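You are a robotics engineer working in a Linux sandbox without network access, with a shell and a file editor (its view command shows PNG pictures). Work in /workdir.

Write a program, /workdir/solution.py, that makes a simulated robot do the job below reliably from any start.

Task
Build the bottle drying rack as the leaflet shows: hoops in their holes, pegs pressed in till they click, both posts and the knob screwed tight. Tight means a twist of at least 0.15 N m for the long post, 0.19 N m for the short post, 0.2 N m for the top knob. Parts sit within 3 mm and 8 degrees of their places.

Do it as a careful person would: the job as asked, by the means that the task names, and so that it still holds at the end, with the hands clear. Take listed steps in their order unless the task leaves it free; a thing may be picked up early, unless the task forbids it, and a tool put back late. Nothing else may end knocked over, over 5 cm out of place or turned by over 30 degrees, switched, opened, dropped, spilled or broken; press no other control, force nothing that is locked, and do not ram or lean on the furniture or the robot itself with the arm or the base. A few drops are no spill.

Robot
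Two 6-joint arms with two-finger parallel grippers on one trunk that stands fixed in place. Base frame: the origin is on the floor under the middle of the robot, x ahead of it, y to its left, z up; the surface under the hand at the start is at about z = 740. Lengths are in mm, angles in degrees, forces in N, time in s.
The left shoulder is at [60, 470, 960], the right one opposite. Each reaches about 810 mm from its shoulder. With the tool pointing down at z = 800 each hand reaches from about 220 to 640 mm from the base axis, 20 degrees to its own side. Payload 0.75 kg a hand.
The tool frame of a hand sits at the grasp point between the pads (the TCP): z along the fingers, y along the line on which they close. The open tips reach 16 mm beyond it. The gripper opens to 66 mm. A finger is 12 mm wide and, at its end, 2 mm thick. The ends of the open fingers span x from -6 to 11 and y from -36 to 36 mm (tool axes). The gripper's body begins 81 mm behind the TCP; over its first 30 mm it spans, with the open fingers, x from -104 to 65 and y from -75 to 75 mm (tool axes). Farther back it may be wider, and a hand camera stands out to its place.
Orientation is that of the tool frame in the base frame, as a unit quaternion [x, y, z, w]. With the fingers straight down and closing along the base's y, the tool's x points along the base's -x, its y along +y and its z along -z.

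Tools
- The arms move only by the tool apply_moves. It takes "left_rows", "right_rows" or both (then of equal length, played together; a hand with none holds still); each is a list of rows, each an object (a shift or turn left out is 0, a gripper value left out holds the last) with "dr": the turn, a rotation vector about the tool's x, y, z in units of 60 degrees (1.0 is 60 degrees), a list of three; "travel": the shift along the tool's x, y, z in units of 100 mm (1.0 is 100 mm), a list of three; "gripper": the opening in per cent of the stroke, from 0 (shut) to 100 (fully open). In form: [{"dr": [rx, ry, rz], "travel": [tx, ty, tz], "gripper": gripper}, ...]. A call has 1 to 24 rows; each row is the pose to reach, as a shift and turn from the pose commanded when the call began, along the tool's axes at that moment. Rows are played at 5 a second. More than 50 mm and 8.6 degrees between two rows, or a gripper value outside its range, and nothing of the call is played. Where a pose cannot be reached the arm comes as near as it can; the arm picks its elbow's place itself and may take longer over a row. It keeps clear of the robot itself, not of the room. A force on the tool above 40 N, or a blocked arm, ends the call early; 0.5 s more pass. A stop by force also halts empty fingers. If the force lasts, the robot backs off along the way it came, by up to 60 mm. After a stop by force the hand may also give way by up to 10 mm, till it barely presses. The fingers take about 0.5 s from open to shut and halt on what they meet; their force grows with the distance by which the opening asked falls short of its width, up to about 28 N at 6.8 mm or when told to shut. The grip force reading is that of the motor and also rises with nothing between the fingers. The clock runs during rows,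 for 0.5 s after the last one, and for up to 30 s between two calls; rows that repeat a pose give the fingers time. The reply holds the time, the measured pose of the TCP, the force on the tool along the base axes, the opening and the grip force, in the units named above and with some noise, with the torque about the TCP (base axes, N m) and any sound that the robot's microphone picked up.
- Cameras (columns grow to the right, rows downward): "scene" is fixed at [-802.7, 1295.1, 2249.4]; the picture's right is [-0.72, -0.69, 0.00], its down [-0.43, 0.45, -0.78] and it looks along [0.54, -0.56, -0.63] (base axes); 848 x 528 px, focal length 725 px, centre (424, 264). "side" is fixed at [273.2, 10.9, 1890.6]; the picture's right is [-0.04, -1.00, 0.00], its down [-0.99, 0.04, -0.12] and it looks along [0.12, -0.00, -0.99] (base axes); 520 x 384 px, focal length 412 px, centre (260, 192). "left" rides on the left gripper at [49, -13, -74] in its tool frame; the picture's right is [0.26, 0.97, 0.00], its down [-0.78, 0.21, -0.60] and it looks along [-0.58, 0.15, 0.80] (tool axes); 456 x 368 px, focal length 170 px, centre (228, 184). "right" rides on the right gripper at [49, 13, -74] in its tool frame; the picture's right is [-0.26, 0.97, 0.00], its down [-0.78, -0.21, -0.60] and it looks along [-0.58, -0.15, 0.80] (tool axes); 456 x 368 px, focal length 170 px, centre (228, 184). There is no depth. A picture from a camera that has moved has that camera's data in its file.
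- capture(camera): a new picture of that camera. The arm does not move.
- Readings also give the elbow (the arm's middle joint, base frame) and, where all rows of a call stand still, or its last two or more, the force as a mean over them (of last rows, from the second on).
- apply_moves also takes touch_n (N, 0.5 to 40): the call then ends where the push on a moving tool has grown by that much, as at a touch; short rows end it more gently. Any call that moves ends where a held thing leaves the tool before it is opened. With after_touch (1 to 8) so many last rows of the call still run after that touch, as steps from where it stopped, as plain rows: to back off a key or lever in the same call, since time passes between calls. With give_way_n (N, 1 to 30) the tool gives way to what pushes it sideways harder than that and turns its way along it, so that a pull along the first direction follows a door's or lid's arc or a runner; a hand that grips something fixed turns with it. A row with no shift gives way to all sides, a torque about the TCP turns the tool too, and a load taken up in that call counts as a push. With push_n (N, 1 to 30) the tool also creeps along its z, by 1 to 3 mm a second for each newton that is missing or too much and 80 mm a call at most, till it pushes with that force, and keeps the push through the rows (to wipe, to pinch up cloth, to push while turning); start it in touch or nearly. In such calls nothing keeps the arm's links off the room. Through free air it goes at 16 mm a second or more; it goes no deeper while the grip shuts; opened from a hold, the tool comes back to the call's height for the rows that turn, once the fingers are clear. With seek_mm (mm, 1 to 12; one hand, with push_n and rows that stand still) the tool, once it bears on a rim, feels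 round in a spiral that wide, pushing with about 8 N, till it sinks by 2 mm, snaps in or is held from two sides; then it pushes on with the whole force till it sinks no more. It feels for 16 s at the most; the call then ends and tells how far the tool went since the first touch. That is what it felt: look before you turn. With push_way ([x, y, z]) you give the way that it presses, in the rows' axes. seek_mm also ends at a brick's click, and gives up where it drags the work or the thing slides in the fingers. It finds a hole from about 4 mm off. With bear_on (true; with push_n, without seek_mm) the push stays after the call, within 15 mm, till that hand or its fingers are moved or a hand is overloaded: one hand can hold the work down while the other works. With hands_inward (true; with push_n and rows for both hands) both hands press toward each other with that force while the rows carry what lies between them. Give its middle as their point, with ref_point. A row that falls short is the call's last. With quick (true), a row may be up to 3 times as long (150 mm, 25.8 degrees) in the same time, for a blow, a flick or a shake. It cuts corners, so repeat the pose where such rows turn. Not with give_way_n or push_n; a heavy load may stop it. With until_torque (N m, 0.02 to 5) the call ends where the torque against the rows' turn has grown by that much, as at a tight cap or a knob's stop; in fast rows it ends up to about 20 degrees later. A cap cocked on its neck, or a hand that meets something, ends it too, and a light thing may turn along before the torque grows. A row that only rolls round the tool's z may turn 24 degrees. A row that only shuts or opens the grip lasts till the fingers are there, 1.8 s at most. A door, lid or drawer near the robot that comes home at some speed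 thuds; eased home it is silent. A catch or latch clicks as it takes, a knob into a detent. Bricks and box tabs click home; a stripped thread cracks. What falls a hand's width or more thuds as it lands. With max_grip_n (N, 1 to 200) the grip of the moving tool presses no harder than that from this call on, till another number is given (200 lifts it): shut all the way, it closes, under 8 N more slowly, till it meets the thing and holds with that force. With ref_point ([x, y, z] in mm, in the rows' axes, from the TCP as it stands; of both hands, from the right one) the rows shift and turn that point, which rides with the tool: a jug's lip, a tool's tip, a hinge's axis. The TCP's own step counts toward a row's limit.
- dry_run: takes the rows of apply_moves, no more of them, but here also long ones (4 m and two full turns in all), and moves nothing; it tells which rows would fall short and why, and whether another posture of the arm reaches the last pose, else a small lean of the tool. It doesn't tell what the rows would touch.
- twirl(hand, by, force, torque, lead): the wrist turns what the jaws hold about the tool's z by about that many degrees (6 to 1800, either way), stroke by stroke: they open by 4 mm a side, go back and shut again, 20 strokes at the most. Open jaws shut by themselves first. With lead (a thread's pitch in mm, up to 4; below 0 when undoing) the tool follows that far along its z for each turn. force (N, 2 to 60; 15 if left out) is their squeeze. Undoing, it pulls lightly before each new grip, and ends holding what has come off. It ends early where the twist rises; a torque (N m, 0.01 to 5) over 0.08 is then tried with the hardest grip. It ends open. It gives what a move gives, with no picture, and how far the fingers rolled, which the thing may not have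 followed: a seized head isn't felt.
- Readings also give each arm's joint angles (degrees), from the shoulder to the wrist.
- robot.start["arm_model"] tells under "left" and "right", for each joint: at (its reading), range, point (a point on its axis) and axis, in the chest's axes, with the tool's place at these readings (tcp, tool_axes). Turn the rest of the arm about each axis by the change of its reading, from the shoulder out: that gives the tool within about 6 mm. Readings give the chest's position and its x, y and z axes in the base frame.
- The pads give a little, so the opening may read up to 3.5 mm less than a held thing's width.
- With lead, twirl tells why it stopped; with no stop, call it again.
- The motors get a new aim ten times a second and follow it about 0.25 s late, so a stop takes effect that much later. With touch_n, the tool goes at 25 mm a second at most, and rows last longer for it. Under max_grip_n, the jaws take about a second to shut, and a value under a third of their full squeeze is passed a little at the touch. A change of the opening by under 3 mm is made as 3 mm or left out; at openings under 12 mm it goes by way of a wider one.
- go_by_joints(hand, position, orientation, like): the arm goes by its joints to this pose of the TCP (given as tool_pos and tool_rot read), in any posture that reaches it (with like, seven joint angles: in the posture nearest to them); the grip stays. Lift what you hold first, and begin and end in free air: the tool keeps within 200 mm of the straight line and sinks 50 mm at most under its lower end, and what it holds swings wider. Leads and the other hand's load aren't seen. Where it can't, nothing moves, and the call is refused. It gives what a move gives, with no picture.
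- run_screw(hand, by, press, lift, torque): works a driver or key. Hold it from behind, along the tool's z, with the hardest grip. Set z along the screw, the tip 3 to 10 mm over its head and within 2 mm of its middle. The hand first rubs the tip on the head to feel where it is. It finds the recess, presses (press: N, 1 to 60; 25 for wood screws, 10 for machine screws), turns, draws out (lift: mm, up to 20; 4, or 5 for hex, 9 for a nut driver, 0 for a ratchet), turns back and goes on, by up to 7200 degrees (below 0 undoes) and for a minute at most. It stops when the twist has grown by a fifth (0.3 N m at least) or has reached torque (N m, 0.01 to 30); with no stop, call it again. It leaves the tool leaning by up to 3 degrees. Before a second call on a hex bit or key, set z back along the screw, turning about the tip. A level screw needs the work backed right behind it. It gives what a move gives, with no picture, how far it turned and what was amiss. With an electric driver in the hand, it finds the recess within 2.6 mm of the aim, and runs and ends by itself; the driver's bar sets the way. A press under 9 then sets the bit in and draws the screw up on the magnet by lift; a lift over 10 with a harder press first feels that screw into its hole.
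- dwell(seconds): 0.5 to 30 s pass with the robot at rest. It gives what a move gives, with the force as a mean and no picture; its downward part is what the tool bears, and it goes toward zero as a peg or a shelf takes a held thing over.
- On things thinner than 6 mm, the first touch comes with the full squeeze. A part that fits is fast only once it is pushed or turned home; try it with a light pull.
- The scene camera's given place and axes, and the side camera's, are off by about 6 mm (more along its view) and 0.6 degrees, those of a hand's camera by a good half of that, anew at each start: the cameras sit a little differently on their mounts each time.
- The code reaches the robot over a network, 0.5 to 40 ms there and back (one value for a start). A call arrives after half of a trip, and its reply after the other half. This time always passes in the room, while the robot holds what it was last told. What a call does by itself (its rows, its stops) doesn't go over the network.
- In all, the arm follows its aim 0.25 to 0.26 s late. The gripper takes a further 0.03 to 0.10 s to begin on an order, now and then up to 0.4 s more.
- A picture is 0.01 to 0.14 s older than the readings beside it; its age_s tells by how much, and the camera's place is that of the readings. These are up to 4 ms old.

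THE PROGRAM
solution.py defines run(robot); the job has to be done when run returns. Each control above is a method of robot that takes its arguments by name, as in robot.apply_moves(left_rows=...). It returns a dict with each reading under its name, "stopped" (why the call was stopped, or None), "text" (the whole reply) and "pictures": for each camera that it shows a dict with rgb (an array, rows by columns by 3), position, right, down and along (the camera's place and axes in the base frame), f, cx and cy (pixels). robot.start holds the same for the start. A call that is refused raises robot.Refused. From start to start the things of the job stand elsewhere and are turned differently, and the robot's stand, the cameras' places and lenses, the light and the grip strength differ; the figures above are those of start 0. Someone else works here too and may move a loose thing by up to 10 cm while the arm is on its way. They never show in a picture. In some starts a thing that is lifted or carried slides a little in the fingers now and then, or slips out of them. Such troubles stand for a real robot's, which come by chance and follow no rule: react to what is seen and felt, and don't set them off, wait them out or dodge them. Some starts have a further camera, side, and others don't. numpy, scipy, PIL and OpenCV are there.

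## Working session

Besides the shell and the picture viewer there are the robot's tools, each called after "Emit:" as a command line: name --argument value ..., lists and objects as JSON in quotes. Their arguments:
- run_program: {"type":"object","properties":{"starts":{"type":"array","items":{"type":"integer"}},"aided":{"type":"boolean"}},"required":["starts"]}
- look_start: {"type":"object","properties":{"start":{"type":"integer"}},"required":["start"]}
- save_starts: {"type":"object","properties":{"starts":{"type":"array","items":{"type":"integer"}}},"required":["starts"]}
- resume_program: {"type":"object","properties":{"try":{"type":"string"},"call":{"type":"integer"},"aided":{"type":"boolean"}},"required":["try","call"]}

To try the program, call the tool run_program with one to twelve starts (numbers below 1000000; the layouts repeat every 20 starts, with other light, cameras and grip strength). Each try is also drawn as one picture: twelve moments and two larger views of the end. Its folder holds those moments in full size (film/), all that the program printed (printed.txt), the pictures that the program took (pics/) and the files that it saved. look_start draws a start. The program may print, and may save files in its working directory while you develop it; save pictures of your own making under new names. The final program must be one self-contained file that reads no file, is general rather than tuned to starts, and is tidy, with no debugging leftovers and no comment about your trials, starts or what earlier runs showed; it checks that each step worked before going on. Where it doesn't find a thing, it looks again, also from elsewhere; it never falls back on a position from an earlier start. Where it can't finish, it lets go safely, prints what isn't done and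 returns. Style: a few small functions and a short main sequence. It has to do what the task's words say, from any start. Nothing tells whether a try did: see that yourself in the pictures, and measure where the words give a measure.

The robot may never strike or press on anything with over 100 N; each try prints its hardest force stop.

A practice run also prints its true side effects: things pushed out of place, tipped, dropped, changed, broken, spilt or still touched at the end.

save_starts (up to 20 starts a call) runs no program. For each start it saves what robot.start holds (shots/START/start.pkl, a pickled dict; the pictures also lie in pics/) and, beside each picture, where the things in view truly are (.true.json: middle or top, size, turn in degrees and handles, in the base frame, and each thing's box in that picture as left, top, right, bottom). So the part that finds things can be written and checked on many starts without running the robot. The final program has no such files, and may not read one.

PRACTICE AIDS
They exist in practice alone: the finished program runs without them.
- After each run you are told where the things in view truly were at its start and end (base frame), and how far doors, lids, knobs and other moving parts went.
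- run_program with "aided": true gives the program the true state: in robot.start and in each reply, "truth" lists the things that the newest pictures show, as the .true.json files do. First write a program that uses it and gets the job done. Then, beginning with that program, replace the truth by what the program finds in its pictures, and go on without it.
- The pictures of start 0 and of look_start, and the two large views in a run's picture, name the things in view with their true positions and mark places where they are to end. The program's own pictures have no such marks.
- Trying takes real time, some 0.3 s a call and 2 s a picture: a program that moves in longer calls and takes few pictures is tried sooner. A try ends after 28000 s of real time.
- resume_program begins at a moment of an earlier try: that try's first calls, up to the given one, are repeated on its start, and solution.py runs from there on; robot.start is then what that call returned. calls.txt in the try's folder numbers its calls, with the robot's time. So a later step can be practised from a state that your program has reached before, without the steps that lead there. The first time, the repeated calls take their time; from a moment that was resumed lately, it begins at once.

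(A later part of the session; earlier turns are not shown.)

```bash
cd /workdir; cat src/40_arm.py src/60_handling.py
```

```text
# ------------------------------------------------------------------ arms

UPPER_ARM, FOREARM, HAND = 305.9, 300.0, 199.7
JOINT_RANGE = np.array([(-170, 170), (-88, 81), (24, 160), (-150, 150), (12, 122), (-170, 170)])
JOINT_FRICTION = np.array([0.36, 0.72, 0.47, 0.1, 0.12, 0.38])
JOINT_STIFFNESS = np.array([1.0, 4.3, 4.6, 1.0, 1.6, 0.3])  # N m for each degree
MOUNTS = {"left": (48.5, -13, -73.5, -31.15, -24.0, 72.42),
          "right": (48.5, 13, -73.5, -25.68, -33.35, 100.82)}
STAND = (195.0, 842.0)  # the front and the top of the robot's own stand
JAW_ROOM = 16.0


class Arm:
    """One arm. Poses given to it and read from it are true ones, once it is calibrated."""

    def __init__(self, robot, name):
        self.robot, self.name = robot, name
        self.side = 1 if name == "left" else -1
        self.shoulder = np.add(robot.start["chest position"], robot.start["arm_model"][name]["point"][1])
        self.offsets = np.zeros(6)
        self.mount = to_pose(MOUNTS[name])
        self.cast = 0.0         # the camera's colour cast
        self.held = self.grasp = self.width = None
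        self.snaps = 0          # the clicks that it has heard
        self.mishaps = []       # the postures in which the present step went wrong
        self.home = shift(300, 440 * self.side, 1030) @ downward(0)
        self.read(robot.start)
        self.command = self.joints + self.sag(self.joints)

    def forward(self, joints):
        waist, shoulder, elbow, twist, pitch, roll = joints
        return (shift(*self.shoulder) @ turn(z=waist) @ turn(y=shoulder) @ shift(z=UPPER_ARM)
                @ turn(y=elbow) @ shift(z=FOREARM) @ turn(z=twist) @ turn(y=pitch)
                @ shift(z=HAND) @ turn(z=roll))

    def inverse(self, pose):
        wrist = pose[:3, 3] - HAND * pose[:3, 2] - self.shoulder
        bend = (wrist @ wrist - UPPER_ARM ** 2 - FOREARM ** 2) / (2 * UPPER_ARM * FOREARM)
        elbow = np.arccos(np.clip(bend, -1, 1))
        shoulder = (np.arctan2(norm(wrist[:2]), wrist[2])
                    - np.arctan2(FOREARM * np.sin(elbow), UPPER_ARM + FOREARM * np.cos(elbow)))
        arm = [bearing(wrist), np.degrees(shoulder), np.degrees(elbow)]
        hand = (turn(z=arm[0]) @ turn(y=arm[1] + arm[2]))[:3, :3].T @ pose[:3, :3]
        return np.r_[arm, bearing(hand[:, 2]), lean(hand), bearing(hand[2] * [-1, 1, 0])]

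    def posture(self, pose):
        """The joint readings at which the hand is truly in a pose."""
        return self.inverse(pose) - self.offsets

    def true_pose(self, joints):
        return self.forward(joints + self.offsets)

    @property
    def pose(self):
        return self.true_pose(self.joints)

    def camera(self, joints):
        return self.true_pose(joints) @ self.mount

    def reaches(self, pose, margin=0.0):
        joints = self.posture(pose)
        return bool(((joints > JOINT_RANGE[:, 0] + margin) & (joints < JOINT_RANGE[:, 1] - margin)).all()
                    and (carry(self.forward(joints), BODY_SKIN[::8])[:, ::2] > STAND).any(1).all())

    def heading(self, point):
        return bearing(np.subtract(point[:2], self.shoulder[:2]))

    def read(self, reply):
        pose = shift(*reply[self.name + "_tool_pos"])
        pose[:3, :3] = Rotation.from_quat(reply[self.name + "_tool_rot"]).as_matrix()
        self.joints = self.inverse(pose)
        self.opening = reply[self.name + "_opening"]
        self.force = np.array(reply[self.name + "_contact_force"])
        self.twist = reply[self.name + "_torque"][2]
        self.reply = reply
        self.snaps += "snap" in str(reply.get("heard"))

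    def call(self, control, **arguments):
        try:
            self.read(getattr(self.robot, control)(**arguments))
        except self.robot.Refused as reason:
            raise Trouble(f"the {self.name} arm refused {control}: {reason}")
        return self.reply

    def move(self, steps, gripper=None, **limit):
        """Plays steps (shift and turn from the commanded pose). Returns whether the limit ended them."""
        rows = [{"travel": (step[:3] / 100).tolist(), "dr": (step[3:] / 60).tolist()} for step in steps]
        if gripper is not None:
            rows[0]["gripper"] = 100 * min(gripper / STROKE, 1)
        stopped = self.call("apply_moves", **{self.name + "_rows": rows}, **limit)["stopped"]
        self.command = self.inverse(self.forward(self.command) @ to_pose(steps[-1]))
        if stopped:
            self.command = self.joints + self.sag(self.joints)
            if not limit:
                raise Trouble(f"the {self.name} arm {stopped}")
        return bool(stopped)

    @staticmethod
    def sag(joints):
        """How far the command has to lead each joint to bear the arm's weight."""
        upper, fore, hand = np.sin(np.radians(np.cumsum(joints[[1, 2, 4]])))
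        return -np.array([0, 1.1 * upper + 0.5 * fore, 0.55 * fore + 0.2 * hand, 0, 0.4 * hand, 0])

    def lead(self):
        """The part of the command's lead that friction accounts for."""
        return np.clip(self.command - self.joints - self.sag(self.joints), -JOINT_FRICTION, JOINT_FRICTION)

    def play(self, poses, gripper=None, force=0.0):
        """Aims at the poses in turn, leading each joint by its sag, its friction and a push downward."""
        joints, lead = self.joints, self.lead()
        levers = [self.pose[2, 3] - self.true_pose(joints + step)[2, 3] for step in np.eye(6)]
        push = force * np.degrees(levers) / 1000 / JOINT_STIFFNESS
        aims = [self.forward(self.command)]
        for target in map(self.posture, poses):
            moving = abs(target - joints) > 0.06
            lead = np.where(moving, np.sign(target - joints) * JOINT_FRICTION, lead)
            joints = np.where(moving, target, joints)
            aims += line(aims[-1], self.forward(joints + self.sag(joints) + lead + push), 49, 8.4)
        for first in range(0, len(aims) - 1, 24):
            self.move([to_six(inv(aims[first]) @ aim) for aim in aims[first + 1:first + 25]], gripper)

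    def run(self, poses, gripper=None):
        """Goes through poses in free air and eases to a halt."""
        poses = [self.pose, *poses]
        poses[-1:] = [between(poses[-2], poses[-1], share) for share in (.65, .93, 1, 1)]
        self.play(poses[1:], gripper)
        self.command = self.joints + self.sag(self.joints) + self.lead()

    def glide(self, goal, pace=30.0, gripper=None):
        self.run(line(self.pose, goal, pace), gripper)

    def settle(self, goal, within=1.5):
        """Goes to a pose, and again while the TCP, or the foot of what it holds, is off it."""
        point = inv(self.grasp)[:, 3] if self.held else (0, 0, 0, 1)
        for tries in range(5):
            self.glide(goal, pace=6)
            miss, touching = (self.pose - goal)[:3] @ point, norm(self.force) > 12
            if (tries or touching) and norm(miss) > 7:
                raise Trouble(f"the {self.name} hand is held up")
            if touching or norm(miss * (1, 1, 0.4)) < within:
                break

    def push(self, goal):
        """Aims slowly at a pose. What is in the way is pressed with about 1.3 N for each mm."""
        self.play(line(self.pose, goal, 2.5) + [goal])

    def press(self, over, force):
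        """Presses straight down with a force, keeping right over or under a pose."""
        self.play([shift(z=self.pose[2, 3] - over[2, 3] - 1) @ over] * 3, force=force)

    def relax(self):
        """Stops pressing."""
        self.play([self.pose] * 2)

    def roll(self, angle, pace=23.0, **limit):
        steps = np.linspace(0, [0, 0, 0, 0, 0, angle], int(abs(angle) / pace) + 2)[1:]
        return self.move(steps, **limit)

    def grip(self, opening):
        self.move(np.zeros((3, 6)), opening)

    def holds(self, width):
        return abs(self.opening + 1 - width) < 3

    def look(self):
        return Picture(self.robot.capture(camera=self.name)["pictures"][self.name], self)


# ------------------------------------------------------------------ moving among things

CLEAR = 35.0  # how far the hand stands back from a grip
SLIPS = [shift(x, 0, z) @ turn(y=angle) for z in (0, 6, 12, 24, 36) for x in (0, 4, -4)
         for angle in (0, 8, -8, 18, -18)]


def load_skin(arm, opening):
    """The surface of the hand and of what it holds, in the tool frame."""
    held = [carry(inv(arm.grasp), arm.held.skin)] if arm.held else []
    return np.concatenate([hand_skin(opening), *held])


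def swing(arm, start, goal):
    """Poses on the way from start to goal by the joints."""
    first, last = arm.posture(start), arm.posture(goal)
    for count in itertools.count(int(abs(last - first).max() / 14) + 1):
        poses = [arm.true_pose(joints) for joints in np.linspace(first, last, count + 1)]
        steps = np.array([to_six(inv(a) @ b) for a, b in zip(poses, poses[1:])])
        if norm(steps[:, :3], axis=1).max() < 32 and norm(steps[:, 3:], axis=1).max() < 6.5:
            return poses[1:]


def raised(arm, pose, height):
    """The pose lifted to a height, and drawn in or out as far as the arm needs."""
    for reach in sorted(range(-200, 120, 10), key=abs):
        moved = carry(turn(z=arm.heading(pose[:3, 3])), (reach, 0, max(height - pose[2, 3], 0)))
        if arm.reaches(shift(*moved) @ pose, margin=2):
            return shift(*moved) @ pose
    return pose


def travel(bench, arm, goal, gripper=None, low=TABLE):
    """Goes to a pose over the lowest way that keeps clear of everything, the other arm parked."""
    if goal is not arm.home:
        park(bench, bench.other(arm))
    obstacles, points = bench.obstacles(arm.held), load_skin(arm, max(arm.opening, gripper or 0))[::2]
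    start, ways = arm.pose, []

    def room(poses):
        lowest = min(carry(pose, points)[:, 2].min() for pose in poses)
        return min(gap(obstacles, poses, points), lowest - TABLE)

    ends = 0.8 * room([start, goal])
    for height in range(int(max(min(start[2, 3], goal[2, 3]), low)), 1160, 25):
        first, last = raised(arm, start, height), raised(arm, goal, height)
        up, across, down = line(start, first, 20), swing(arm, first, last), line(last, goal, 20)
        spare = min(room(up + down) - min(ends, 10), room(across) - 16)
        ways.append((spare, up + across + down))
        if spare >= 0:
            break
    spare, poses = max(ways, key=lambda way: way[0])
    if spare < 0 and room(poses) < min(4, ends):
        raise Trouble(f"the {arm.name} arm finds no clear way")
    arm.run(poses, gripper)


def park(bench, arm):
    if norm(arm.pose[:3, 3] - arm.home[:3, 3]) > 30:
        travel(bench, arm, arm.home, low=TABLE + 260)


def glance(bench, arm, thing, earlier=()):
    """Measures a thing in a new picture, which it returns."""
    picture, before, fits = arm.look(), thing.pose, []
    for reaches in ((7, 5, 3, 2, 2), (24, 18, 12, 7, 5, 3, 2, 2)):
        thing.pose, views = before, [copy.copy(view) for view in (*earlier, picture)]
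        loose = about(thing, ON_TABLE if thing is bench.base else None)
        fits.append((fit(views, bench.scene(), loose, (), reaches, STEADY)[thing][0], thing.pose, views[-1]))
        if fits[0][0] > 0.7:
            break
    share, thing.pose, picture = max(fits, key=lambda found: found[0])
    if share < 0.5:
        thing.pose = before
        raise Moved(thing)
    return picture


def support(bench, part, pose, picture):
    """Fits a part from a pose. Returns by how many pixels its outline matches more than it misses, and its pose."""
    trial, view, total = Thing(part.name, part.shape, pose), copy.copy(picture), 0.0
    scene = bench.scene(part) + [trial]
    fit([view], scene, about(trial), (), (8, 7, 5, 4, 3, 2, 2))
    for (_, colour), (_, places, normals) in outline(view, scene, [trial]).items():
        miss, clear = find_edges(view, colour, places, normals, 2)
        lengths = np.minimum(norm(places - np.roll(places, 1, 0), axis=1), 5)
        total += lengths @ np.where(clear & (abs(miss) < 1.5), 1, -0.6)
    return total, trial.pose


def other_way_round(bench, part, picture, doubt):
    """Tries a lying part end for end, and leaves it so if it then matches by that many pixels better."""
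    own, other = (max((support(bench, part, part.pose @ shift(z=along) @ end, picture) for along in (0, 10, -10)),
                      key=lambda find: find[0]) for end in part.ends)
    if other[0] < max(own[0] + doubt, 0):
        return False
    part.pose = other[1]
    return True


def check_grip(bench, arm, picture):
    """Measures how the held part sits in the fingers, where it may have slid or swung, and a crown turned."""
    part, scene, best = arm.held, bench.scene(), (0.3, arm.grasp)
    if not arm.holds(arm.width):
        raise Trouble(f"the {part} has slipped out")
    for slip in SLIPS:
        part.pose = arm.pose @ slip @ inv(arm.grasp)
        loose = {part: (arm.pose, (2.5, .5, 2, .7, 4, 4 if part in bench.crowns else .7))}
        share, length = fit([copy.copy(picture)], scene, loose, (), (7, 5, 3, 2, 2), STEADY)[part]
        merit = share * ramp(length, 0, 24) - norm(to_six(slip)) / 120
        if merit > best[0] + 0.1:
            best = merit, inv(part.pose) @ arm.pose
        if merit > 0.7:
            break
    arm.grasp = best[1]


# ------------------------------------------------------------------ choosing grips

# How far the hand may lean from a part's axis to set it on the base, to stand it up and to shift it as it lies.
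SLANTS, RAISING, SHIFTING = (0, 8, 16, 24, 32, 40, 48, 55), range(0, 75, 8), range(50, 155, 10)


@functools.cache
def grasps(part, tilts):
    """The hand's poses in a part's axes, each with a cost, the cheapest first.

    The lower grips are for a part that lies. A hoop's leg or a crown's arm serves only to move it aside.
    """
    found, own = [], cKDTree(part.skin)
    for (rank, grip), tilt, flip in itertools.product(enumerate(part.grips), tilts, (0, 180)):
        if max(tilts) > max(SLANTS) if grip.aside or grip.out else tilt >= 30 or rank < 2:
            for back in (0, 5, 9, 12, 15) if tilt > 25 and part.rest else [0]:
                grasp = (turn(z=grip.heading) @ shift(-grip.out, grip.aside, grip.height) @ downward(0, tilt, flip)
                         @ shift(-2.5 * (part.period == 90), 0, -back))
                if gap(own, [grasp], hand_skin(grip.width + JAW_ROOM), 3) > 2.5:
                    cost = (min(tilt, 45) / 15) ** 1.5 + flip / 180 + back / 5 + 2 * min(rank, 2) + grip.width / 10
                    found.append((cost, grasp))
    return sorted(found, key=lambda option: option[0])


def turned(part, pose):
    """All the poses in which the part looks as it does in this one."""
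    return [pose @ turn(z=angle) for angle in range(0, 360, max(part.period, 15))]


def awkwardness(arm, hand):
    joints = _, _, elbow, twist, pitch, roll = arm.posture(hand)
    return (abs(twist) / 40 + abs(roll) / 120 + 3 * ramp(pitch, 35, 12) + 3 * ramp(elbow, 45, 24)
            + 3 * sum(abs(joints - mishap).max() < 18 for mishap in arm.mishaps))


def surroundings(bench, part, pose):
    """The obstacles round a part that rests in a pose, and the height of the surface under it."""
    ground = bench.ground(carry(pose, part.middle))
    return bench.obstacles(part, over=ground), ground


def way_in(hand):
    """Poses on the hand's way to a grip: down from above, then along its fingers."""
    back = hand @ shift(z=-CLEAR)
    return [hand, hand @ shift(z=-CLEAR / 2), *(shift(z=height) @ back for height in range(0, 120, 20))]


def best_turn(arm, part, pose, grasp, room):
    """The cost and the turn of a resting part for which the hand gets to it best."""
    obstacles, ground = room
    points, options, best = hand_skin(part.width(grasp) + JAW_ROOM), [], (np.inf, None)
    for variant in turned(part, pose):
        hand = variant @ grasp
        if (arm.reaches(hand, 4) and (points @ hand[2, :3]).min() + hand[2, 3] > ground - 1
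                and arm.reaches(hand @ shift(z=-CLEAR), 1) and arm.reaches(shift(z=CLEAR) @ hand, 1)):
            options.append((awkwardness(arm, hand) + 12 * abs(hand[2, 1]), variant))
    for cost, variant in sorted(options, key=lambda option: option[0]):
        if cost < best[0]:
            clear = gap(obstacles, way_in(variant @ grasp), points, 14)
            if clear > 4 and cost + (14 - clear) / 2 < best[0]:
                best = cost + (14 - clear) / 2, variant
    return best


def plan(bench, arm, part, start, goals, tilts):
    """How to take a part from start to the first goal that works: (start, grasp, goal) or None."""
    here = surroundings(bench, part, start)
    grips = [(cost, grasp, functools.cache(functools.partial(best_turn, arm, part, start, grasp, here)))
             for cost, grasp in grasps(part, tilts)]
    for goal in goals if any(take()[0] < np.inf for _, _, take in grips) else ():
        best, there = (np.inf, None), surroundings(bench, part, goal)
        for cost, grasp, take in grips:
            if cost < best[0] and cost + take()[0] < best[0]:
                effort, end = best_turn(arm, part, goal, grasp, there)
                if cost + take()[0] + effort < best[0]:
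                    best = cost + take()[0] + effort, (take()[1], grasp, end)
        if best[1]:
            return best[1]
    return None


# ------------------------------------------------------------------ taking and putting

def approach(bench, arm, thing, grasp, opening):
    """Brings the open fingers round a thing, measuring it on the way."""
    travel(bench, arm, thing.pose @ grasp @ shift(z=-CLEAR), opening)
    first = glance(bench, arm, thing)
    if lean(thing.pose) > 45 and other_way_round(bench, thing, first, 20):
        raise Trouble(f"the {thing} lies the other way round")
    arm.glide(thing.pose @ grasp @ shift(z=-20), pace=10)
    glance(bench, arm, thing, [first])
    arm.settle(shift(z=3 * (lean(thing.pose) > 45)) @ thing.pose @ grasp, within=2)


def pick(bench, arm, part, grasp):
    """Takes a part and lifts it. For one that lies, the fingertips feel their way down to the surface."""
    approach(bench, arm, part, grasp, part.width(grasp) + JAW_ROOM)
    for depth in (0, 2.5, 5) if lean(part.pose) > 45 else ():
        if norm(arm.force) < 10:
            arm.push(shift(z=-depth) @ part.pose @ grasp)
    if norm(arm.force) > 10:
        arm.relax()
    arm.grip(0)
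    if not arm.holds(part.width(grasp)):
        raise Moved(part)
    along_pads = to_six(inv(part.pose @ grasp) @ arm.pose) * (1, 0, 1, 0, 1, 0)
    arm.held, arm.grasp, arm.width = part, grasp @ to_pose(along_pads), part.width(grasp)
    arm.glide(shift(z=25) @ arm.pose, pace=7)


def let_go(arm):
    """Stops pressing, opens the fingers and draws them back."""
    arm.relax()
    if arm.held:
        arm.held.pose, arm.held = arm.pose @ inv(arm.grasp), None
    arm.grip(arm.opening + JAW_ROOM + 1)
    arm.glide(arm.pose @ shift(z=-CLEAR), pace=10)


def free_spots(bench, arm, part):
    """Poses in which a part can stand clear of everything near an arm, the best first."""
    tray = bench.mat if arm is bench.right else bench.insert
    others, spots = cKDTree(bench.obstacles(part, over=TABLE + 5).data[:, :2]), []
    xs, ys = np.arange(bench.area[0] + 70, 600, 20), tray.place[1] + arm.side * np.arange(-260, 240, 20)
    for spot in block(xs, ys, [0]):
        grounds = {bench.ground(spot + corner) for corner in block((-35, 35), (-35, 35), [0])}
        room = others.query(spot[:2])[0]
        edge = min(abs(spot[1] - side) for side in bench.area[2:])
        inward = arm.side * (tray.place[1] - spot[1]) > 65
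        flaws = (len(grounds) > 1) + max(45 + part.girth - room, 0) / 10 + ramp(edge, 110, 60) + 1.5 * inward
        cost = 200 * flaws + abs(norm(spot[:2] - arm.shoulder[:2]) - 440) / 3 - min(room, 110)
        spots.append((cost, spot + max(grounds) * UP))
    chosen = []
    for _, spot in sorted(spots, key=lambda option: option[0]):
        if all(norm(spot - other) > 50 for other in chosen):
            chosen.append(spot)
    return [shift(*spot) for spot in chosen[:8]]


def put_down(bench, arm, pose):
    travel(bench, arm, shift(z=25) @ pose @ arm.grasp)
    check_grip(bench, arm, arm.look())
    arm.settle(shift(z=6) @ pose @ arm.grasp, within=3)
    arm.push(shift(z=-4) @ pose @ arm.grasp)
    let_go(arm)


def lay_down(bench, arm):
    """Lowers the held part, as it hangs under the hand, on to a free spot."""
    spot = free_spots(bench, arm, arm.held)[0]
    hand = spot @ downward(arm.heading(spot[:, 3])) @ shift(z=-load_skin(arm, arm.opening)[:, 2].max())
    put_down(bench, arm, hand @ inv(arm.grasp))


def lying_spots(bench, arm, part, spots, goals, tilts):
    """Poses in which a part can lie on free spots so that the arm can take it on to one of the goals, if any."""
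    for angle, spot in itertools.product((110, -110, 135, -135, 80, -80, 180, 45, -45), spots):
        pose = spot @ turn(z=arm.heading(spot[:, 3]) + angle) @ shift(-part.middle[2], 0, part.rest) @ turn(y=90)
        room, outer = surroundings(bench, part, pose), carry(pose, part.skin)[:, :2]
        if (gap(room[0], [pose], part.skin) > 5 and (outer > np.add(bench.area[::2], 20)).all()
                and (outer < np.add(bench.area[1::2], -20)).all()
                and any(best_turn(arm, part, pose, grasp, room)[0] < 5 for _, grasp in grasps(part, SLANTS[-2:]))
                and (not goals or plan(bench, arm, part, pose, goals, tilts))):
            yield pose


def bring_near(bench, part, goals=(), may_topple=False):
    """Stands a part near an arm or, if that cannot be done at once, lays it there. Returns whether it could."""
    for arm in bench.arms_for(part):
        spots = free_spots(bench, arm, part)
        way = part in bench.tower and plan(bench, arm, part, part.pose, spots, RAISING)
        if not way and (may_topple or lean(part.pose) > 45):
            onward = (spots, RAISING) if part in bench.tower else (goals, SLANTS[-2:])
            way = plan(bench, arm, part, part.pose, lying_spots(bench, arm, part, spots, *onward), SHIFTING)
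        if way:
            part.pose, grasp, goal = way
            pick(bench, arm, part, grasp)
            put_down(bench, arm, goal)
            return True
    return False


def make_room(bench, part):
    """Moves aside one of the parts that stand round a fallen one, the tall and near first."""
    def distance(other):
        return norm(other.place - carry(part.pose, part.middle)) - other.middle[2]

    standing = [other for other in bench.loose() if other.pose is not None and lean(other.pose) < 45 < lean(part.pose)]
    return any(distance(other) < 60 and bring_near(bench, other, may_topple=other not in bench.tower)
               for other in sorted(standing, key=distance))


def clear_way(bench):
    """Takes loose parts away from between the trays, where the base has to move."""
    right, left = bench.mat.place[1] + 110, bench.insert.place[1] - 110
    for part in bench.loose():
        if part.pose is not None and right < carry(part.pose, part.middle)[1] < left:
            bring_near(bench, part)
```

```bash
cd /workdir; cat src/70_steps.py src/80_main.py src/62_survey.py
```

```text
# ------------------------------------------------------------------ putting parts in place

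# Aims round a seat, along and across the pads. The camera judges depth, which lies along them, least well.
NUDGES = [(0, 0), (.6, 0), (2, 0), (-1.6, 0), (3.4, 0), (0, 1.5), (0, -1.5), (-3, 0)]


def over(bench, arm, seat, height):
    """The hand's pose in which the held part is that high over its seat."""
    return shift(z=height) @ bench.base.pose @ seat @ arm.grasp


def clearance(bench, arm, seat):
    """How high the held part's foot is over its seat."""
    return (arm.pose @ inv(arm.grasp) - bench.base.pose @ seat)[2, 3]


def next_seats(bench, parts, slots):
    """For each of these like parts that is still loose, the free slot farthest from the left arm."""
    taken = [part.seat[:2, 3] for part in bench.seated()]
    seats = [shift(*slot, FLOOR) for slot in slots if all(norm(place - slot) > 10 for place in taken)]
    seats.sort(key=lambda seat: norm((bench.base.pose @ seat)[:3, 3] - bench.left.shoulder))
    return {part: seats[-1] for part in parts if part.seat is None}


def seat_as_held(bench, arm, seats, tilts):
    """The seat of the part that is already in a hand, turned to suit the grip. If none does, it is laid down."""
    part = arm.held
    if part in seats and 180 - lean(arm.grasp) < max(tilts) + 25:
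        goal = bench.base.pose @ seats[part]
        _, goal = best_turn(arm, part, goal, arm.grasp, surroundings(bench, part, goal))
        if goal is not None:
            return inv(bench.base.pose) @ goal
    lay_down(bench, arm)
    raise Trouble(f"the {part} cannot be set as it is held")


def take(bench, part, seat, tilts):
    """Picks a part up so that it can be set, after bringing it near if need be. Returns (arm, seat) or None."""
    for _ in range(3):
        for arm in bench.arms_for(part):
            way = plan(bench, arm, part, part.pose, [bench.base.pose @ seat], tilts)
            if way:
                part.pose, grasp, goal = way
                seat = inv(bench.base.pose) @ goal
                pick(bench, arm, part, grasp)
                return arm, seat
        if not bring_near(bench, part, [bench.base.pose @ seat]):
            break
    return None


def fetch(bench, seats, tilts):
    """Gets one of the parts in hand. Returns the arm, and the part's seat turned to suit the grip."""
    def order(part):
        return lean(part.pose) < 45, part.middle[2], -norm(part.place - bench.left.shoulder)

    for arm in bench.arms:
        if arm.held:
            return arm, seat_as_held(bench, arm, seats, tilts)
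    seen = sorted((part for part in seats if part.pose is not None), key=order)
    for _ in range(6):
        for part in seen:
            taken = take(bench, part, seats[part], tilts)
            if taken:
                return taken
        if not any(make_room(bench, part) for part in seen):
            break
    raise Trouble(f"no {next(iter(seats))} is {'to be had' if seen else 'to be seen'}")


def pecks(bench, arm, seat, mouth, pushes):
    """Tries the held part again and again at the mouth of its seat, which lies that high over it.

    A push is a force and a twist in degrees. Yields after each how high the part stays.
    A hoop is measured beside its sockets, as its feet do not show against them.
    """
    aside = 20 * (arm.held in bench.hoops) * np.sign(carry(inv(bench.base.pose @ seat), arm.shoulder)[0])
    for nudge in NUDGES:
        travel(bench, arm, over(bench, arm, seat @ shift(aside), mouth + 20))
        check_grip(bench, arm, glance(bench, arm, bench.base))
        arm.glide(over(bench, arm, seat, mouth + 7), pace=6)
        picture = glance(bench, arm, bench.base)
        if not aside:
            check_grip(bench, arm, picture)
        aim = over(bench, arm, seat, mouth)
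        nudged = shift(*carry(turn(z=bearing(aim[:, 1]) + 90), (*nudge, 0)))
        arm.settle(shift(z=3) @ nudged @ aim, within=1.2)
        arm.push(shift(z=-3) @ nudged @ aim)
        for force, twist in pushes:
            arm.press(nudged @ over(bench, arm, seat @ turn(z=twist), mouth), force)
            yield clearance(bench, arm, seat)
        arm.glide(shift(z=15) @ arm.pose, pace=6)
    raise Trouble(f"the {arm.held} does not go in")


def lower(bench, arm, seat, mouth, pushes):
    for height in pecks(bench, arm, seat, mouth, pushes):
        if height < mouth - 4:
            return


def misfit(bench, part, seat, pictures):
    """How the pictures show a part shifted and turned from its seat, as a pose, or None if they do not."""
    place = bench.base.pose @ seat
    seen = Thing(part.name, part.shape, place)
    share, length = fit(pictures, bench.scene(part) + [seen], about(seen, (1, 1, 2, 3, 3, 5)), [bench.base],
                        (8, 6, 4, 3, 2, 2), STEADY)[seen]
    return inv(place) @ seen.pose if share > (0.7 if part in bench.crowns else 0.4) and length > 15 else None


def set_on(bench, seats, mouth, askew):
    """Sets a part loosely in its place, lets go and checks that it sits there, at most that askew."""
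    arm, seat = fetch(bench, seats, SLANTS)
    part = arm.held
    lower(bench, arm, seat, mouth, [(4, 0), (6, 0), (5, 3.5), (5, -3.5)])
    arm.push(over(bench, arm, seat, -2))
    let_go(arm)
    error = misfit(bench, part, seat, [glance(bench, arm, bench.base)])
    if error is None or norm(error[:3, 3]) > 5 or lean(error) > 8 or abs(bearing(error[:, 0])) > askew:
        raise Trouble(f"the {part} does not sit in its place")
    part.seat = seat @ turn(z=bearing(error[:, 0]))


def set_hoop(bench):
    arrange(bench, (1, .25, .25))
    set_on(bench, next_seats(bench, bench.hoops, HOOP_SLOTS), PIN, askew=7)


def pinch(bench, hoop, error):
    """Takes a leaning hoop by its top and stands it upright in its sockets."""
    place = bench.base.pose @ hoop.seat
    room, options = surroundings(bench, hoop, place), []
    for arm, (cost, grasp) in itertools.product(bench.arms, grasps(hoop, SLANTS)):
        effort, variant = best_turn(arm, hoop, place, grasp, room)
        if variant is not None and hoop.width(grasp) == hoop.grips[0].width:
            options.append((cost + effort, arm, inv(bench.base.pose) @ variant @ grasp))
    if not options:
        raise Trouble("a hoop leans and no hand gets to it")
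    _, arm, grasp = min(options, key=lambda option: option[0])
    aside = (hoop.seat @ error - hoop.seat)[:3] @ (inv(hoop.seat) @ grasp)[:, 3]
    approach(bench, arm, bench.base, shift(*aside) @ grasp, hoop.width(inv(hoop.seat) @ grasp) + JAW_ROOM)
    arm.grip(0)
    arm.settle(bench.base.pose @ grasp)
    let_go(arm)


def straighten_hoops(bench):
    """Looks at the hoops, which have play in their sockets, and pinches those that lean."""
    while any(hoop.seat is None for hoop in bench.hoops):
        set_hoop(bench)
    for _ in range(4):
        middle = carry(bench.base.pose, (*HOOP_SLOTS[1], 0))
        arm, pictures = min(bench.arms, key=lambda arm: norm(middle - arm.shoulder)), []
        for roll in (-40, 40):
            travel(bench, arm, view_pose(arm, middle, 270, roll), STROKE)
            pictures.append(glance(bench, arm, bench.base))
        errors = {hoop: misfit(bench, hoop, hoop.seat, pictures) for hoop in bench.hoops}
        for hoop, error in errors.items():
            if error is None:
                hoop.seat = None
                raise Trouble("a hoop has left its sockets")
        leaning = [hoop for hoop, error in errors.items() if abs(carry(error, hoop.middle)[0]) > 2.4]
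        if not leaning:
            return
        pinch(bench, leaning[0], errors[leaning[0]])
    raise Trouble("a hoop does not stand upright")


def press_peg(bench):
    """Presses a peg into its socket till it clicks."""
    arrange(bench, (0, 1, .7))
    orange, green = (next_seats(bench, bench.pegs[colour], slots) for colour, slots in PEG_SLOTS.items())
    arm, seat = fetch(bench, orange | green, SLANTS)
    peg, snaps = arm.held, arm.snaps
    lower(bench, arm, seat, PIN, [(4, 0), (7, 0), (10, 0)])
    for force in range(10, 30, 3):
        arm.press(over(bench, arm, seat, 0), force)
        if arm.snaps > snaps:
            peg.seat, peg.carrier = seat, bench.base
            return let_go(arm)
        if clearance(bench, arm, seat) < -7:
            break
    raise Trouble(f"the {peg} does not click")


# ------------------------------------------------------------------ the tower

WRIST = 150.0  # how far the wrist rolls each way
TIGHT = {"long post": 0.15, "short post": 0.19, "top knob": 0.2}  # N m
WRIST_FRICTION = 0.07
CROWN_LEAD = 2.0  # a crown is set this far back, as the part tightened on it drags it along


def set_crown(bench, crown):
    arrange(bench, (0, 0, 1))
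    set_on(bench, {crown: bench.tower_seat() @ turn(z=CROWN_LEAD)}, STUD_LENGTH, askew=4)
    crown.carrier = bench.base


def seen_height(bench, arm):
    """The height of the held part's foot as the camera sees it against the base, lifted or not."""
    picture = arm.look()
    fit([picture], bench.scene(), {}, [bench.base], (12, 9, 6, 4, 3, 2, 2), (6, 6, 6, 2, 2, 2))
    return (picture.pose @ inv(arm.mount) @ inv(arm.grasp))[2, 3]


def is_fast(bench, arm):
    """Pulls lightly at the held part. If it is fast, it stays or the base comes along."""
    start, height = arm.pose, seen_height(bench, arm)
    arm.play([shift(z=7) @ start] * 3)
    if seen_height(bench, arm) > height + 3:
        return False
    arm.play([start] * 2)
    return True


def start_thread(bench, part):
    """Sets a post or the knob on its stud and turns it, till it has taken the thread."""
    arrange(bench, (0, 0, 1))
    arm, seat = fetch(bench, {part: bench.tower_seat()}, (0,))
    seat = seat @ turn(z=WRIST / 2 + arm.posture(over(bench, arm, seat, 0))[5])
    for _ in pecks(bench, arm, seat, 13 if part is bench.posts[0] else STUD_LENGTH - HUB, [(4, 0)]):
        part.seat, foot = seat, shift(*(arm.pose @ inv(arm.grasp))[:3, 3])
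        arm.play([shift(z=angle / 180) @ foot @ turn(z=angle) @ inv(foot) @ arm.pose
                  for angle in np.linspace(0, -1.5 * WRIST, 30)], force=2)
        arm.relax()
        if is_fast(bench, arm):
            return let_go(arm)
        part.seat = None


def stroke(bench, part):
    """Takes hold of a part on its thread and turns it on. Returns the twist it bears in the end."""
    arm, hold, width = bench.right, part.grips[0].height, part.grips[0].width
    place = carry(bench.base.pose @ part.seat, (0, 0, hold + 1))
    grasp = inv(bench.base.pose) @ shift(*place) @ downward(arm.heading(place))
    travel(bench, arm, bench.base.pose @ grasp @ shift(z=-30), width + JAW_ROOM)
    glance(bench, arm, bench.base)
    arm.roll(-WRIST)
    arm.settle(bench.base.pose @ grasp @ turn(z=-WRIST))
    arm.grip(0)
    if not arm.holds(width):
        part.seat = None
        raise Moved(part)
    twists, held = [], arm.opening
    if arm.roll(2 * WRIST - 10, until_torque=0.15):
        for _ in range(8):
            arm.move(np.tile([0, 0, 0, 0, 0, 5.0], (3, 1)))
            twists.append(arm.twist - WRIST_FRICTION)
            if sum(twists[-2:]) > 0.66 or arm.joints[5] > 163 or arm.opening < held - 2:
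                break
    let_go(arm)
    arm.roll(-arm.joints[5])
    return np.mean(twists[-3:] or 0.0)


def screw_on(bench, part):
    """Screws a post or the knob down, stroke by stroke, till it is tight."""
    if part.seat is None:
        start_thread(bench, part)
    twists, tight = [0.0], TIGHT[part.name]
    for _ in range(11):
        twists.append(stroke(bench, part))
        firm = sum(twist > tight / 2 for twist in twists)
        if max(twists) > tight + (0.02 if firm > 1 else 0.07) or firm == 4:
            break
    if max(twists) < tight / 2:
        part.seat = None
        raise Trouble(f"the {part} has not taken its thread")
    if max(twists) < tight:
        print(f"Not sure: the fingers slip on the {part} at {max(twists):.2f} N m")
    part.carrier = bench.base


# ------------------------------------------------------------------ the job

ATTEMPTS = 6
MISHAPS = (Trouble, ValueError, LookupError, TypeError, cv2.error)  # a useless picture can upset a fit


def back_off(bench, arm):
    """Gets a hand clear of the work. It keeps a loose part that it still holds."""
    if arm.held and arm.held.seat is None and arm.holds(arm.width):
        arm.relax()
        arm.glide(raised(arm, arm.pose, arm.pose[2, 3] + 30), pace=7)
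    elif arm.held or arm.pose[2, 3] < TABLE + 245:
        let_go(arm)
    park(bench, arm)


def recover(bench, attempt):
    """Takes stock after a mishap. A part in hand gets a second try before it is laid down."""
    for arm in sorted(bench.arms, key=lambda arm: arm.pose[2, 3]):
        back_off(bench, arm)
    for arm in bench.arms:
        if arm.held:
            view_base(bench, arm, ELSEWHERE[attempt % len(ELSEWHERE)][3])
            if attempt % 3:
                return
            lay_down(bench, arm)
            park(bench, arm)
    look_round(bench, attempt - 1)


def persist(bench, step, *details):
    """Does a step, and does it again after each mishap."""
    for arm in bench.arms:
        arm.mishaps.clear()
    for attempt in range(ATTEMPTS):
        try:
            if attempt and bench.area:
                recover(bench, attempt)
            return step(bench, *details)
        except MISHAPS as trouble:
            print(f"{step.__name__}: {trouble}")
            for arm in bench.arms:
                arm.mishaps.append(arm.joints)
    raise Trouble(f"{step.__name__} failed {ATTEMPTS} times")


def stand_down(bench, arm):
    """Leaves a hand empty and clear of the rack."""
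    for _ in range(ATTEMPTS):
        try:
            back_off(bench, arm)
            if not arm.held:
                return
            lay_down(bench, arm)
        except MISHAPS as trouble:
            print(f"stand_down: {trouble}")


def build(bench):
    persist(bench, survey)
    persist(bench, count_parts)
    for _ in HOOP_SLOTS:
        persist(bench, set_hoop)
    persist(bench, straighten_hoops)
    for _ in itertools.chain(*PEG_SLOTS.values()):
        persist(bench, press_peg)
    for post, crown in zip(bench.posts, bench.crowns):
        persist(bench, screw_on, post)
        persist(bench, set_crown, crown)
    persist(bench, screw_on, bench.knob)
    persist(bench, straighten_hoops)


def run(robot):
    bench = Bench(robot)
    try:
        build(bench)
    except MISHAPS as trouble:
        print(f"Not done: {trouble}. Not in place: {[part for part in bench.parts if part.seat is None]}")
    for arm in sorted(bench.arms, key=lambda arm: arm.pose[2, 3]):
        stand_down(bench, arm)
# ------------------------------------------------------------------ looking round
# Views are (x, y) looked at, the hand's height and its roll.

SWEEPS = {"right": [(580, -60, 260, 0), (400, -150, 260, 60), (560, -230, 260, -20),
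                    (380, -330, 250, 0), (560, -430, 260, -40), (430, -520, 280, -90)],
          "left": [(430, 200, 290, -50), (450, 280, 290, 0), (420, 400, 290, 60)]}
MIDDLE = [(360, 0, 270, -40), (500, 60, 270, 0), (340, 160, 270, 30)]
ELSEWHERE = [(0, 0, 0, 0), (-50, 40, 10, 35), (30, -50, 20, -35)]


def sweep(arm, views):
    pictures = []
    for x, y, height, roll in views:
        arm.glide(view_pose(arm, (x, y, TABLE), height, roll))
        pictures.append(arm.look())
    arm.glide(arm.home)
    return pictures


def hunt(bench, part, pictures):
    """Searches for a part on its arm's side, on the tower, on the base and on the other side."""
    x, y, top = (bench.base.pose @ bench.tower_seat())[:3, 3]
    corners = carry(bench.base.pose, block(*np.outer(BASE_HALF, (-1, 1)), [0]))
    own, best = bench.arms_for(part)[0], (0, None)
    for arm, area, floor in ((own, bench.half(own), TABLE + 3), (own, (x - 12, x + 12, y - 12, y + 12), top),
                             (own, np.sort(corners.T[:2])[:, ::3].ravel(), TABLE + FLOOR),
                             (bench.other(own), bench.half(bench.other(own)), TABLE + 3)):
        if best[0] < 0.6:
            views = [picture for picture in pictures if picture.arm is arm]
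            best = max(best, locate(bench, part, views, area, floor), key=lambda find: find[0])
    return best


def inspect(bench, part):
    """Looks down on a lying part from near by, as the views from afar hardly tell its ends apart."""
    middle, obstacles = carry(part.pose, part.middle), bench.obstacles()
    arm = min(bench.arms, key=lambda arm: norm(middle - arm.shoulder))
    across = wrap(arm.heading(middle) + 90 - bearing(part.pose[:, 2]), 180)
    for height, roll, tilt in itertools.product((70, 110, 150), (across, across / 2), (0, 15, 30, 45)):
        pose = shift(*middle) @ downward(arm.heading(middle), tilt, roll) @ shift(-15, 0, -height)
        if arm.reaches(pose, 8) and gap(obstacles, way_in(pose), hand_skin(STROKE)) > 15:
            travel(bench, arm, pose, STROKE)
            other_way_round(bench, part, arm.look(), 0)
            return


def locate_parts(bench, pictures):
    """Finds each loose part where it was before or else anywhere, the plain cases first."""
    place_fixtures(bench, pictures)
    for picture in pictures:
        picture.mask_room(bench.area)
        picture.mask_base(bench.base)
    for part in bench.loose():
        if part.pose is not None:
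            share, pose = likeness(bench, part, part.pose, pictures)
            part.pose = pose if share > 0.6 else None
    for enough, part in itertools.product((0.66, 0.42), bench.loose()):
        if part.pose is None:
            sure, pose = hunt(bench, part, pictures)
            part.pose = pose if sure > enough else None
    for part in bench.loose():
        if part.pose is not None and lean(part.pose) > 45 and part not in bench.hoops:
            inspect(bench, part)


def survey(bench):
    """Calibrates both arms on the base and finds everything on the table."""
    views, pictures, fingers, bench.base.pose = [], [], {}, None
    for arm in bench.arms:
        arm.offsets, arm.mount = np.zeros(6), to_pose(MOUNTS[arm.name])
        arm.glide(arm.home, gripper=STROKE)
    for arm in bench.arms:
        own = gather_views(arm, bench.base)
        views += own
        own += sweep(arm, SWEEPS[arm.name])
        fingers[arm] = sight_fingers(arm, own)
        pictures += own
    if solve_offsets(views, fingers, [bench.base]) > 0.5:
        raise Trouble("the views of the base do not agree")
    for picture in pictures:
        picture.place()
    bench.area = table_area(pictures)
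    locate_parts(bench, pictures)


def look_round(bench, attempt):
    """Finds everything anew, each time from other places."""
    pictures = []
    for arm, views in ((bench.right, SWEEPS["right"]), (bench.left, MIDDLE + SWEEPS["left"])):
        arm.grip(STROKE)
        pictures += sweep(arm, np.add(views, ELSEWHERE[attempt % len(ELSEWHERE)]))
    locate_base(bench, pictures)
    locate_parts(bench, pictures)


def count_parts(bench):
    for part in bench.loose():
        if part.pose is None:
            raise Trouble(f"no {part} is to be seen")
```

```bash
cd /workdir; cat dev/t7.py; for s in 320 321 322 325 327 328 332 334; do echo == $s; grep -n -i "sabot" runs/035_start$s/log.txt | cut -c1-200; cat runs/035_start$s/printed.txt | tail -5 | cut -c1-200; done
```

```text
_sab={}
_travel0=travel
def travel(bench,arm,goal,*a,**k):
    if 'rng' not in _sab:
        r=_sab['rng']=np.random.default_rng(int(abs(sum(_R[0].start['right_joint angles']))*10)+int(_R[0].start['pictures']['left']['rgb'].sum()%1000))
        _sab['todo']=['hoop',r.choice(['orange peg','green peg']),r.choice(['yellow crown','blue crown']),r.choice(['long post','short post','top knob'])]
        _sab['wait']={'hoop':r.integers(3),'orange peg':r.integers(3),'green peg':r.integers(3)}
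    if arm.held and arm.held.name in _sab['todo'] and sum(p.name==arm.held.name for p in bench.seated())>=_sab['wait'].get(arm.held.name,0):
        _sab['todo'].remove(arm.held.name); share=_sab['rng'].uniform(.05,.95)
        def run(poses,gripper=None):
            del arm.run
            n=int(len(poses)*share)+1; first=max(n-12,0)
            if first: arm.play(poses[:first])
            def call(control,**kw):
                del arm.call
                rows=kw[arm.name+'_rows']; rows[max(len(rows)-3,0)]['gripper']=100
                return arm.call(control,**kw)
            arm.call=call; arm.play(poses[first:n+2])
            log('SABOTAGE',arm.held.name,'%.2f'%share,arm.pose[:3,3].round()); arm.grip(0)
            raise Trouble('dropped')
        arm.run=run
    return _travel0(bench,arm,goal,*a,**k)
_persist=persist
def persist(bench,step,*d):
    try: return _persist(bench,step,*d)
    except Trouble:
        if step.__name__ not in('set_hoop','press_peg'): raise
        log('SABOTAGE','skip',step.__name__)
        for arm in sorted(bench.arms,key=lambda arm:arm.pose[2,3]): stand_down(bench,arm)
        if step.__name__=='set_hoop': globals()['straighten_hoops']=lambda b:None; bench.parts=[p for p in bench.parts if p not in bench.hoops or p.seat is not None]
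== 320
41: 112   226    SABOTAGE hoop 0.94 [346. -27. 866.]
104: 340   664  SABOTAGE skip set_hoop
174: 417   777    SABOTAGE green peg 0.16 [562. 323. 898.]
258: 537   983     SABOTAGE long post 0.23 [ 496. -182.  863.]
339: 666  1205    SABOTAGE yellow crown 0.34 [ 415. -216.  901.]
set_hoop: no hoop is to be seen
set_hoop: no hoop is to be seen
press_peg: dropped
screw_on: dropped
set_crown: dropped
== 321
61: 131   244    SABOTAGE hoop 0.63 [443. 144. 865.]
154: 318   572    SABOTAGE orange peg 0.68 [350.  69. 871.]
380: 617  1080    SABOTAGE yellow crown 0.88 [406. -71. 916.]
set_crown: no yellow crown is to be seen
set_crown: no yellow crown is to be seen
set_crown: no yellow crown is to be seen
set_crown: no yellow crown is to be seen
Not done: set_crown failed 6 times. Not in place: [yellow crown, blue crown, top knob, short post]
== 322
28:  98   223      SABOTAGE short post 0.89 [ 558. -506.  783.]
143: 328   650    SABOTAGE hoop 0.80 [310. -34. 906.]
224: 447   871    SABOTAGE orange peg 0.48 [409. 112. 865.]
566:1022  1960    SABOTAGE blue crown 0.73 [ 367. -190.  963.]
press_peg: the orange peg is not where it was seen
press_peg: the left arm stopped in row 14 (left hand): the held thing left the tool; the commanded pose is now the measured one
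press_peg: no orange peg is to be seen
press_peg: no orange peg is to be had
set_crown: dropped
== 325
48: 110   209    SABOTAGE hoop 0.40 [374. 189. 932.]
81: 157   312      SABOTAGE orange peg 0.15 [429. 207. 968.]
180: 332   684  SABOTAGE skip set_hoop
405: 625  1162    SABOTAGE yellow crown 0.79 [ 416. -163.  913.]
447: 694  1286       SABOTAGE short post 0.55 [ 401. -444.  829.]
set_hoop: no hoop is to be had
set_hoop: no hoop is to be had
set_crown: dropped
screw_on: dropped
screw_on: the right arm stopped in row 12 (right hand): the held thing left the tool; the commanded pose is now the measured one
== 327
21:  61   144      SABOTAGE short post 0.25 [ 357. -190.  906.]
73: 166   351    SABOTAGE hoop 0.76 [329. -82. 865.]
155: 415   853  SABOTAGE skip set_hoop
272: 556  1073    SABOTAGE green peg 0.62 [473. 110. 883.]
357: 699  1325    SABOTAGE yellow crown 0.85 [ 391. -150.  915.]
set_hoop: no hoop is to be seen
set_hoop: no hoop is to be seen
press_peg: dropped
set_crown: dropped
screw_on: the right arm stopped in row 12 (right hand): the held thing left the tool; the commanded pose is now the measured one
== 328
76: 158   293    SABOTAGE hoop 0.68 [345. -74. 930.]
115: 334   634  SABOTAGE skip set_hoop
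170: 431   805    SABOTAGE orange peg 0.85 [353.  -9. 865.]
328: 650  1167     SABOTAGE long post 0.69 [ 454. -223.  873.]
384: 754  1344    SABOTAGE yellow crown 0.56 [ 443. -274.  890.]
set_hoop: no hoop is to be seen
set_hoop: no hoop is to be seen
press_peg: dropped
screw_on: dropped
set_crown: dropped
== 332
76: 135   260    SABOTAGE hoop 0.51 [352. 152. 938.]
238: 337   592    SABOTAGE green peg 0.37 [445. 226. 880.]
327: 484   853    SABOTAGE yellow crown 0.68 [ 342. -129.  905.]
437: 650  1148     SABOTAGE top knob 0.82 [ 358. -143. 1000.]
set_hoop: dropped
press_peg: dropped
set_crown: dropped
screw_on: dropped
== 334
27:  87   190    SABOTAGE hoop 0.51 [419.  48. 860.]
107: 340   666  SABOTAGE skip set_hoop
197: 465   857    SABOTAGE green peg 0.30 [541. 158. 873.]
359: 718  1299    SABOTAGE yellow crown 0.68 [ 420. -112.  919.]
496: 906  1630     SABOTAGE top knob 0.71 [ 480. -210. 1016.]
set_hoop: no hoop is to be seen
press_peg: dropped
set_crown: the yellow crown is not where it was seen
set_crown: dropped
screw_on: dropped
```

```bash
cd /workdir; for s in 320 327 328 334; do echo == $s; n=$(grep -n "SABOTAGE hoop" runs/035_start$s/log.txt | cut -d: -f1); sed -n "$((n-6)),$((n+14))p" runs/035_start$s/log.txt | cut -c1-170; done; ls runs/035_start334 runs/035_start334/film; cat dev/t0.py
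```

```text
== 320
 103   211   pick ('left', 'hoop', array([ 340.8,  325.9,  744.9, -108.1,    0.1]), 'tilt 8', array([ 0.,  0., 75.]))
 105   215    glance hoop 0.90/69 d[ 3.7 -1.1 -0.1  1.2]
 107   217    glance hoop 0.87/148 d[ 0.1 -0.1 -0.3  0.2]
 108   219    grip ('tips', array([803.1, 803. ]))
 110   222   pick -> F [ 0.4 -0.7 -1.6] T -0.01 open 10.9 
 110   222   pecks hoop
 112   226    SABOTAGE hoop 0.94 [346. -27. 866.]
 112   226    grip ('tips', array([850.1, 849.9]))
 113   228      !! ['heard: thud'] None
 113   228   TROUBLE in travel dropped
 113   228  recover 1
 146   283    hunt -> ('hoop', '0.00', True, [([312.0, -79.0, 795.0], -116.0, 0), ([357.0, 391.0, 783.0], -109.0, 0), ([202.0, -76.0, 51.0], -100.0, 88)]) 
 146   283    hunt -> ('hoop', '0.00', True, [([312.0, -79.0, 795.0], -116.0, 0), ([357.0, 391.0, 783.0], -109.0, 0), ([202.0, -76.0, 51.0], -100.0, 88)]) 
 148   296    other_way_round -> ('short post', 0, False, [259, 263, 71, 173, 173, 7]) 
 148   296   locate_parts -> [('hoop', None), ('short post', array([ 411., -522.,  752.,   34.,   89.]))] base [ 426.7   26.9  739.5 -115.1    0.1] cpu9
 148   296  recover -> ok cpu10
 148   296   pick ('left', 'hoop', array([363.8, 391.8, 745.1,  71. ,   0. ]), 'tilt 8', array([ 0.,  0., 75.]))
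 151   305    glance hoop 0.90/58 d[ 2.8 -0.1 -0.   0.7]
 153   307    glance hoop 0.86/127 d[-0.3  0.1  0.3  0.1]
 154   309    grip ('tips', array([803., 803.]))
 156   312   pick -> F [-0.6 -0.9 -2.3] T 0.02 open 10.9 
== 327
 160   341    glance hoop 0.84/77 d[ 0.7 -0.6  0.4  0.4]
 162   343    glance hoop 0.88/170 d[-0.5  0.   0.7  0.4]
 163   345    grip ('tips', array([805.2, 805.1]))
 165   348   pick -> F [ 0.1 -0.3 -1.8] T 0.05 open 10.9 
 165   348   pecks hoop
 166   351      !! ['heard: thud'] None
 166   351    SABOTAGE hoop 0.76 [329. -82. 865.]
 166   351    grip ('tips', array([848.4, 848.5]))
 167   353   TROUBLE in travel dropped
 167   353  recover 2
 200   410    hunt -> ('hoop', '0.00', True, [([340.0, 354.0, 783.0], -83.0, 0), ([349.0, 285.0, 783.0], -83.0, 0), ([188.0, -119.0, 51.0], -31.0, 87)]) 
 200   410    hunt -> ('hoop', '0.00', True, [([340.0, 354.0, 783.0], -83.0, 0), ([349.0, 285.0, 783.0], -83.0, 0), ([188.0, -119.0, 51.0], -31.0, 87)]) 
 202   424    other_way_round -> ('short post', 0, False, [244, 84, 248, 163, 51, 50]) 
 202   424   locate_parts -> [('hoop', None), ('short post', array([ 564., -550.,  761.,   72.,   89.]))] base [ 449.2  -31.9  740.3 -135.3    0.1] cpu10
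 202   424  recover -> ok cpu11
 202   424   pick ('left', 'hoop', array([354.4, 282.6, 745.9,  95.9,   0. ]), 'tilt 24', array([ 0.,  0., 75.]))
 205   434    glance hoop 0.92/52 d[-0.8 -0.5  0.8  0.8]
 207   435    glance hoop 0.95/123 d[ 0.5 -0.   0.1  0.1]
 208   437    grip ('tips', array([807. , 806.9]))
 210   440   pick -> F [ 0.9  0.4 -2. ] T -0.05 open 10.9 
 210   440   pecks hoop
== 328
 150   281    glance hoop 0.81/83 d[ 2.5 -0.3  1.4  1.4]
 152   282    glance hoop 0.80/180 d[-3.4  0.2  1.5  1.1]
 154   285    grip ('tips', array([808., 808.]))
 156   289   pick -> F [-0.3  0.5 -2.8] T 0.04 open 10.8 
 156   289   pecks hoop
 158   293      !! ['heard: thud, thud'] None
 158   293    SABOTAGE hoop 0.68 [345. -74. 930.]
 158   293    grip ('tips', array([914. , 913.3]))
 159   295      !! ['heard: thud'] None
 159   295   TROUBLE in travel dropped
 159   295  recover 1
 192   350    hunt -> ('hoop', '0.00', True, [([355.0, 189.0, 5.0], 100.0, 88), ([404.0, -43.0, 795.0], -154.0, 0), ([440.0, -25.0, 795.0], -153.0, 0)]) 
 192   350    hunt -> ('hoop', '0.00', True, [([355.0, 189.0, 5.0], 100.0, 88), ([404.0, -43.0, 795.0], -154.0, 0), ([440.0, -25.0, 795.0], -153.0, 0)]) 
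 194   364    other_way_round -> ('short post', 0, False, [237, 70, 112, 170, 50, 23]) 
 194   364   locate_parts -> [('hoop', None), ('short post', array([ 668., -401.,  753.,  -38.,   91.]))] base [ 512.2  -46.3  740.2 -154.3    0.2] cpu8
 194   364  recover -> ok cpu10
 194   364  TROUBLE in set_hoop no hoop is to be seen
 194   364  recover 2
 227   418    hunt -> ('hoop', '0.00', True, [([355.0, 189.0, 5.0], 100.0, 88), ([404.0, -43.0, 795.0], -154.0, 0), ([440.0, -25.0, 795.0], -153.0, 0)]) 
 227   418    hunt -> ('hoop', '0.00', True, [([355.0, 189.0, 5.0], 100.0, 88), ([404.0, -43.0, 795.0], -154.0, 0), ([440.0, -25.0, 795.0], -153.0, 0)]) 
 229   432    other_way_round -> ('short post', 0, False, [241, 74, 112, 163, 85, 32]) 
== 334
  78   173   pick ('left', 'hoop', array([410. , 312. , 745.6, -91.5,   0.1]), 'tilt 16', array([ 0.,  0., 75.]))
  81   181    glance hoop 0.86/83 d[-0.1 -0.5  0.7  0.4]
  83   183    glance hoop 0.84/179 d[0.3 0.2 0.5 0.5]
  84   184    grip ('tips', array([802.8, 802.5]))
  86   188   pick -> F [ 0.4  0.1 -2.3] T 0.03 open 10.8 
  86   188   pecks hoop
  87   190    SABOTAGE hoop 0.51 [419.  48. 860.]
  87   190    grip ('tips', array([844.3, 843.3]))
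  88   192      !! ['heard: thud, thud'] None
  88   192   TROUBLE in travel dropped
  88   192  recover 1
 121   248    hunt -> ('hoop', '0.00', True, [([404.0, 459.0, 783.0], -92.0, 0), ([402.0, 389.0, 783.0], -92.0, 0), ([132.0, 123.0, 51.0], -57.0, 88)]) 
 121   248    hunt -> ('hoop', '0.00', True, [([404.0, 459.0, 783.0], -92.0, 0), ([402.0, 389.0, 783.0], -92.0, 0), ([132.0, 123.0, 51.0], -57.0, 88)]) 
 123   262    other_way_round -> ('short post', 0, False, [145, 80, 145, 100, 89, 104]) 
 123   262   locate_parts -> [('hoop', None), ('short post', array([ 676., -212.,  754.,   16.,   91.]))] base [ 465.7   21.7  740.4 -121.6    0.1] cpu9
 123   262  recover -> ok cpu10
 123   262   pick ('left', 'hoop', array([412.2, 382. , 746.4, -92. ,   0. ]), 'tilt 16', array([ 0.,  0., 75.]))
 126   271    glance hoop 0.87/78 d[ 1.1 -0.3  0.2  0.2]
 128   272    glance hoop 0.86/175 d[-0.5  0.3  0.6  0.4]
 129   274    grip ('tips', array([804.2, 804.1]))
 131   277   pick -> F [ 0.1  0.  -3.6] T 0.03 open 10.8 
runs/035_start334:
calls.txt
film
film.png
log.pkl
log.txt
pics
printed.txt
snaps.pkl
solution.py

runs/035_start334/film:
00_0s.png
01_53s.png
02_125s.png
03_201s.png
04_290s.png
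05_450s.png
06_631s.png
07_910s.png
08_1065s.png
09_1314s.png
10_1536s.png
11_1848s.png
```

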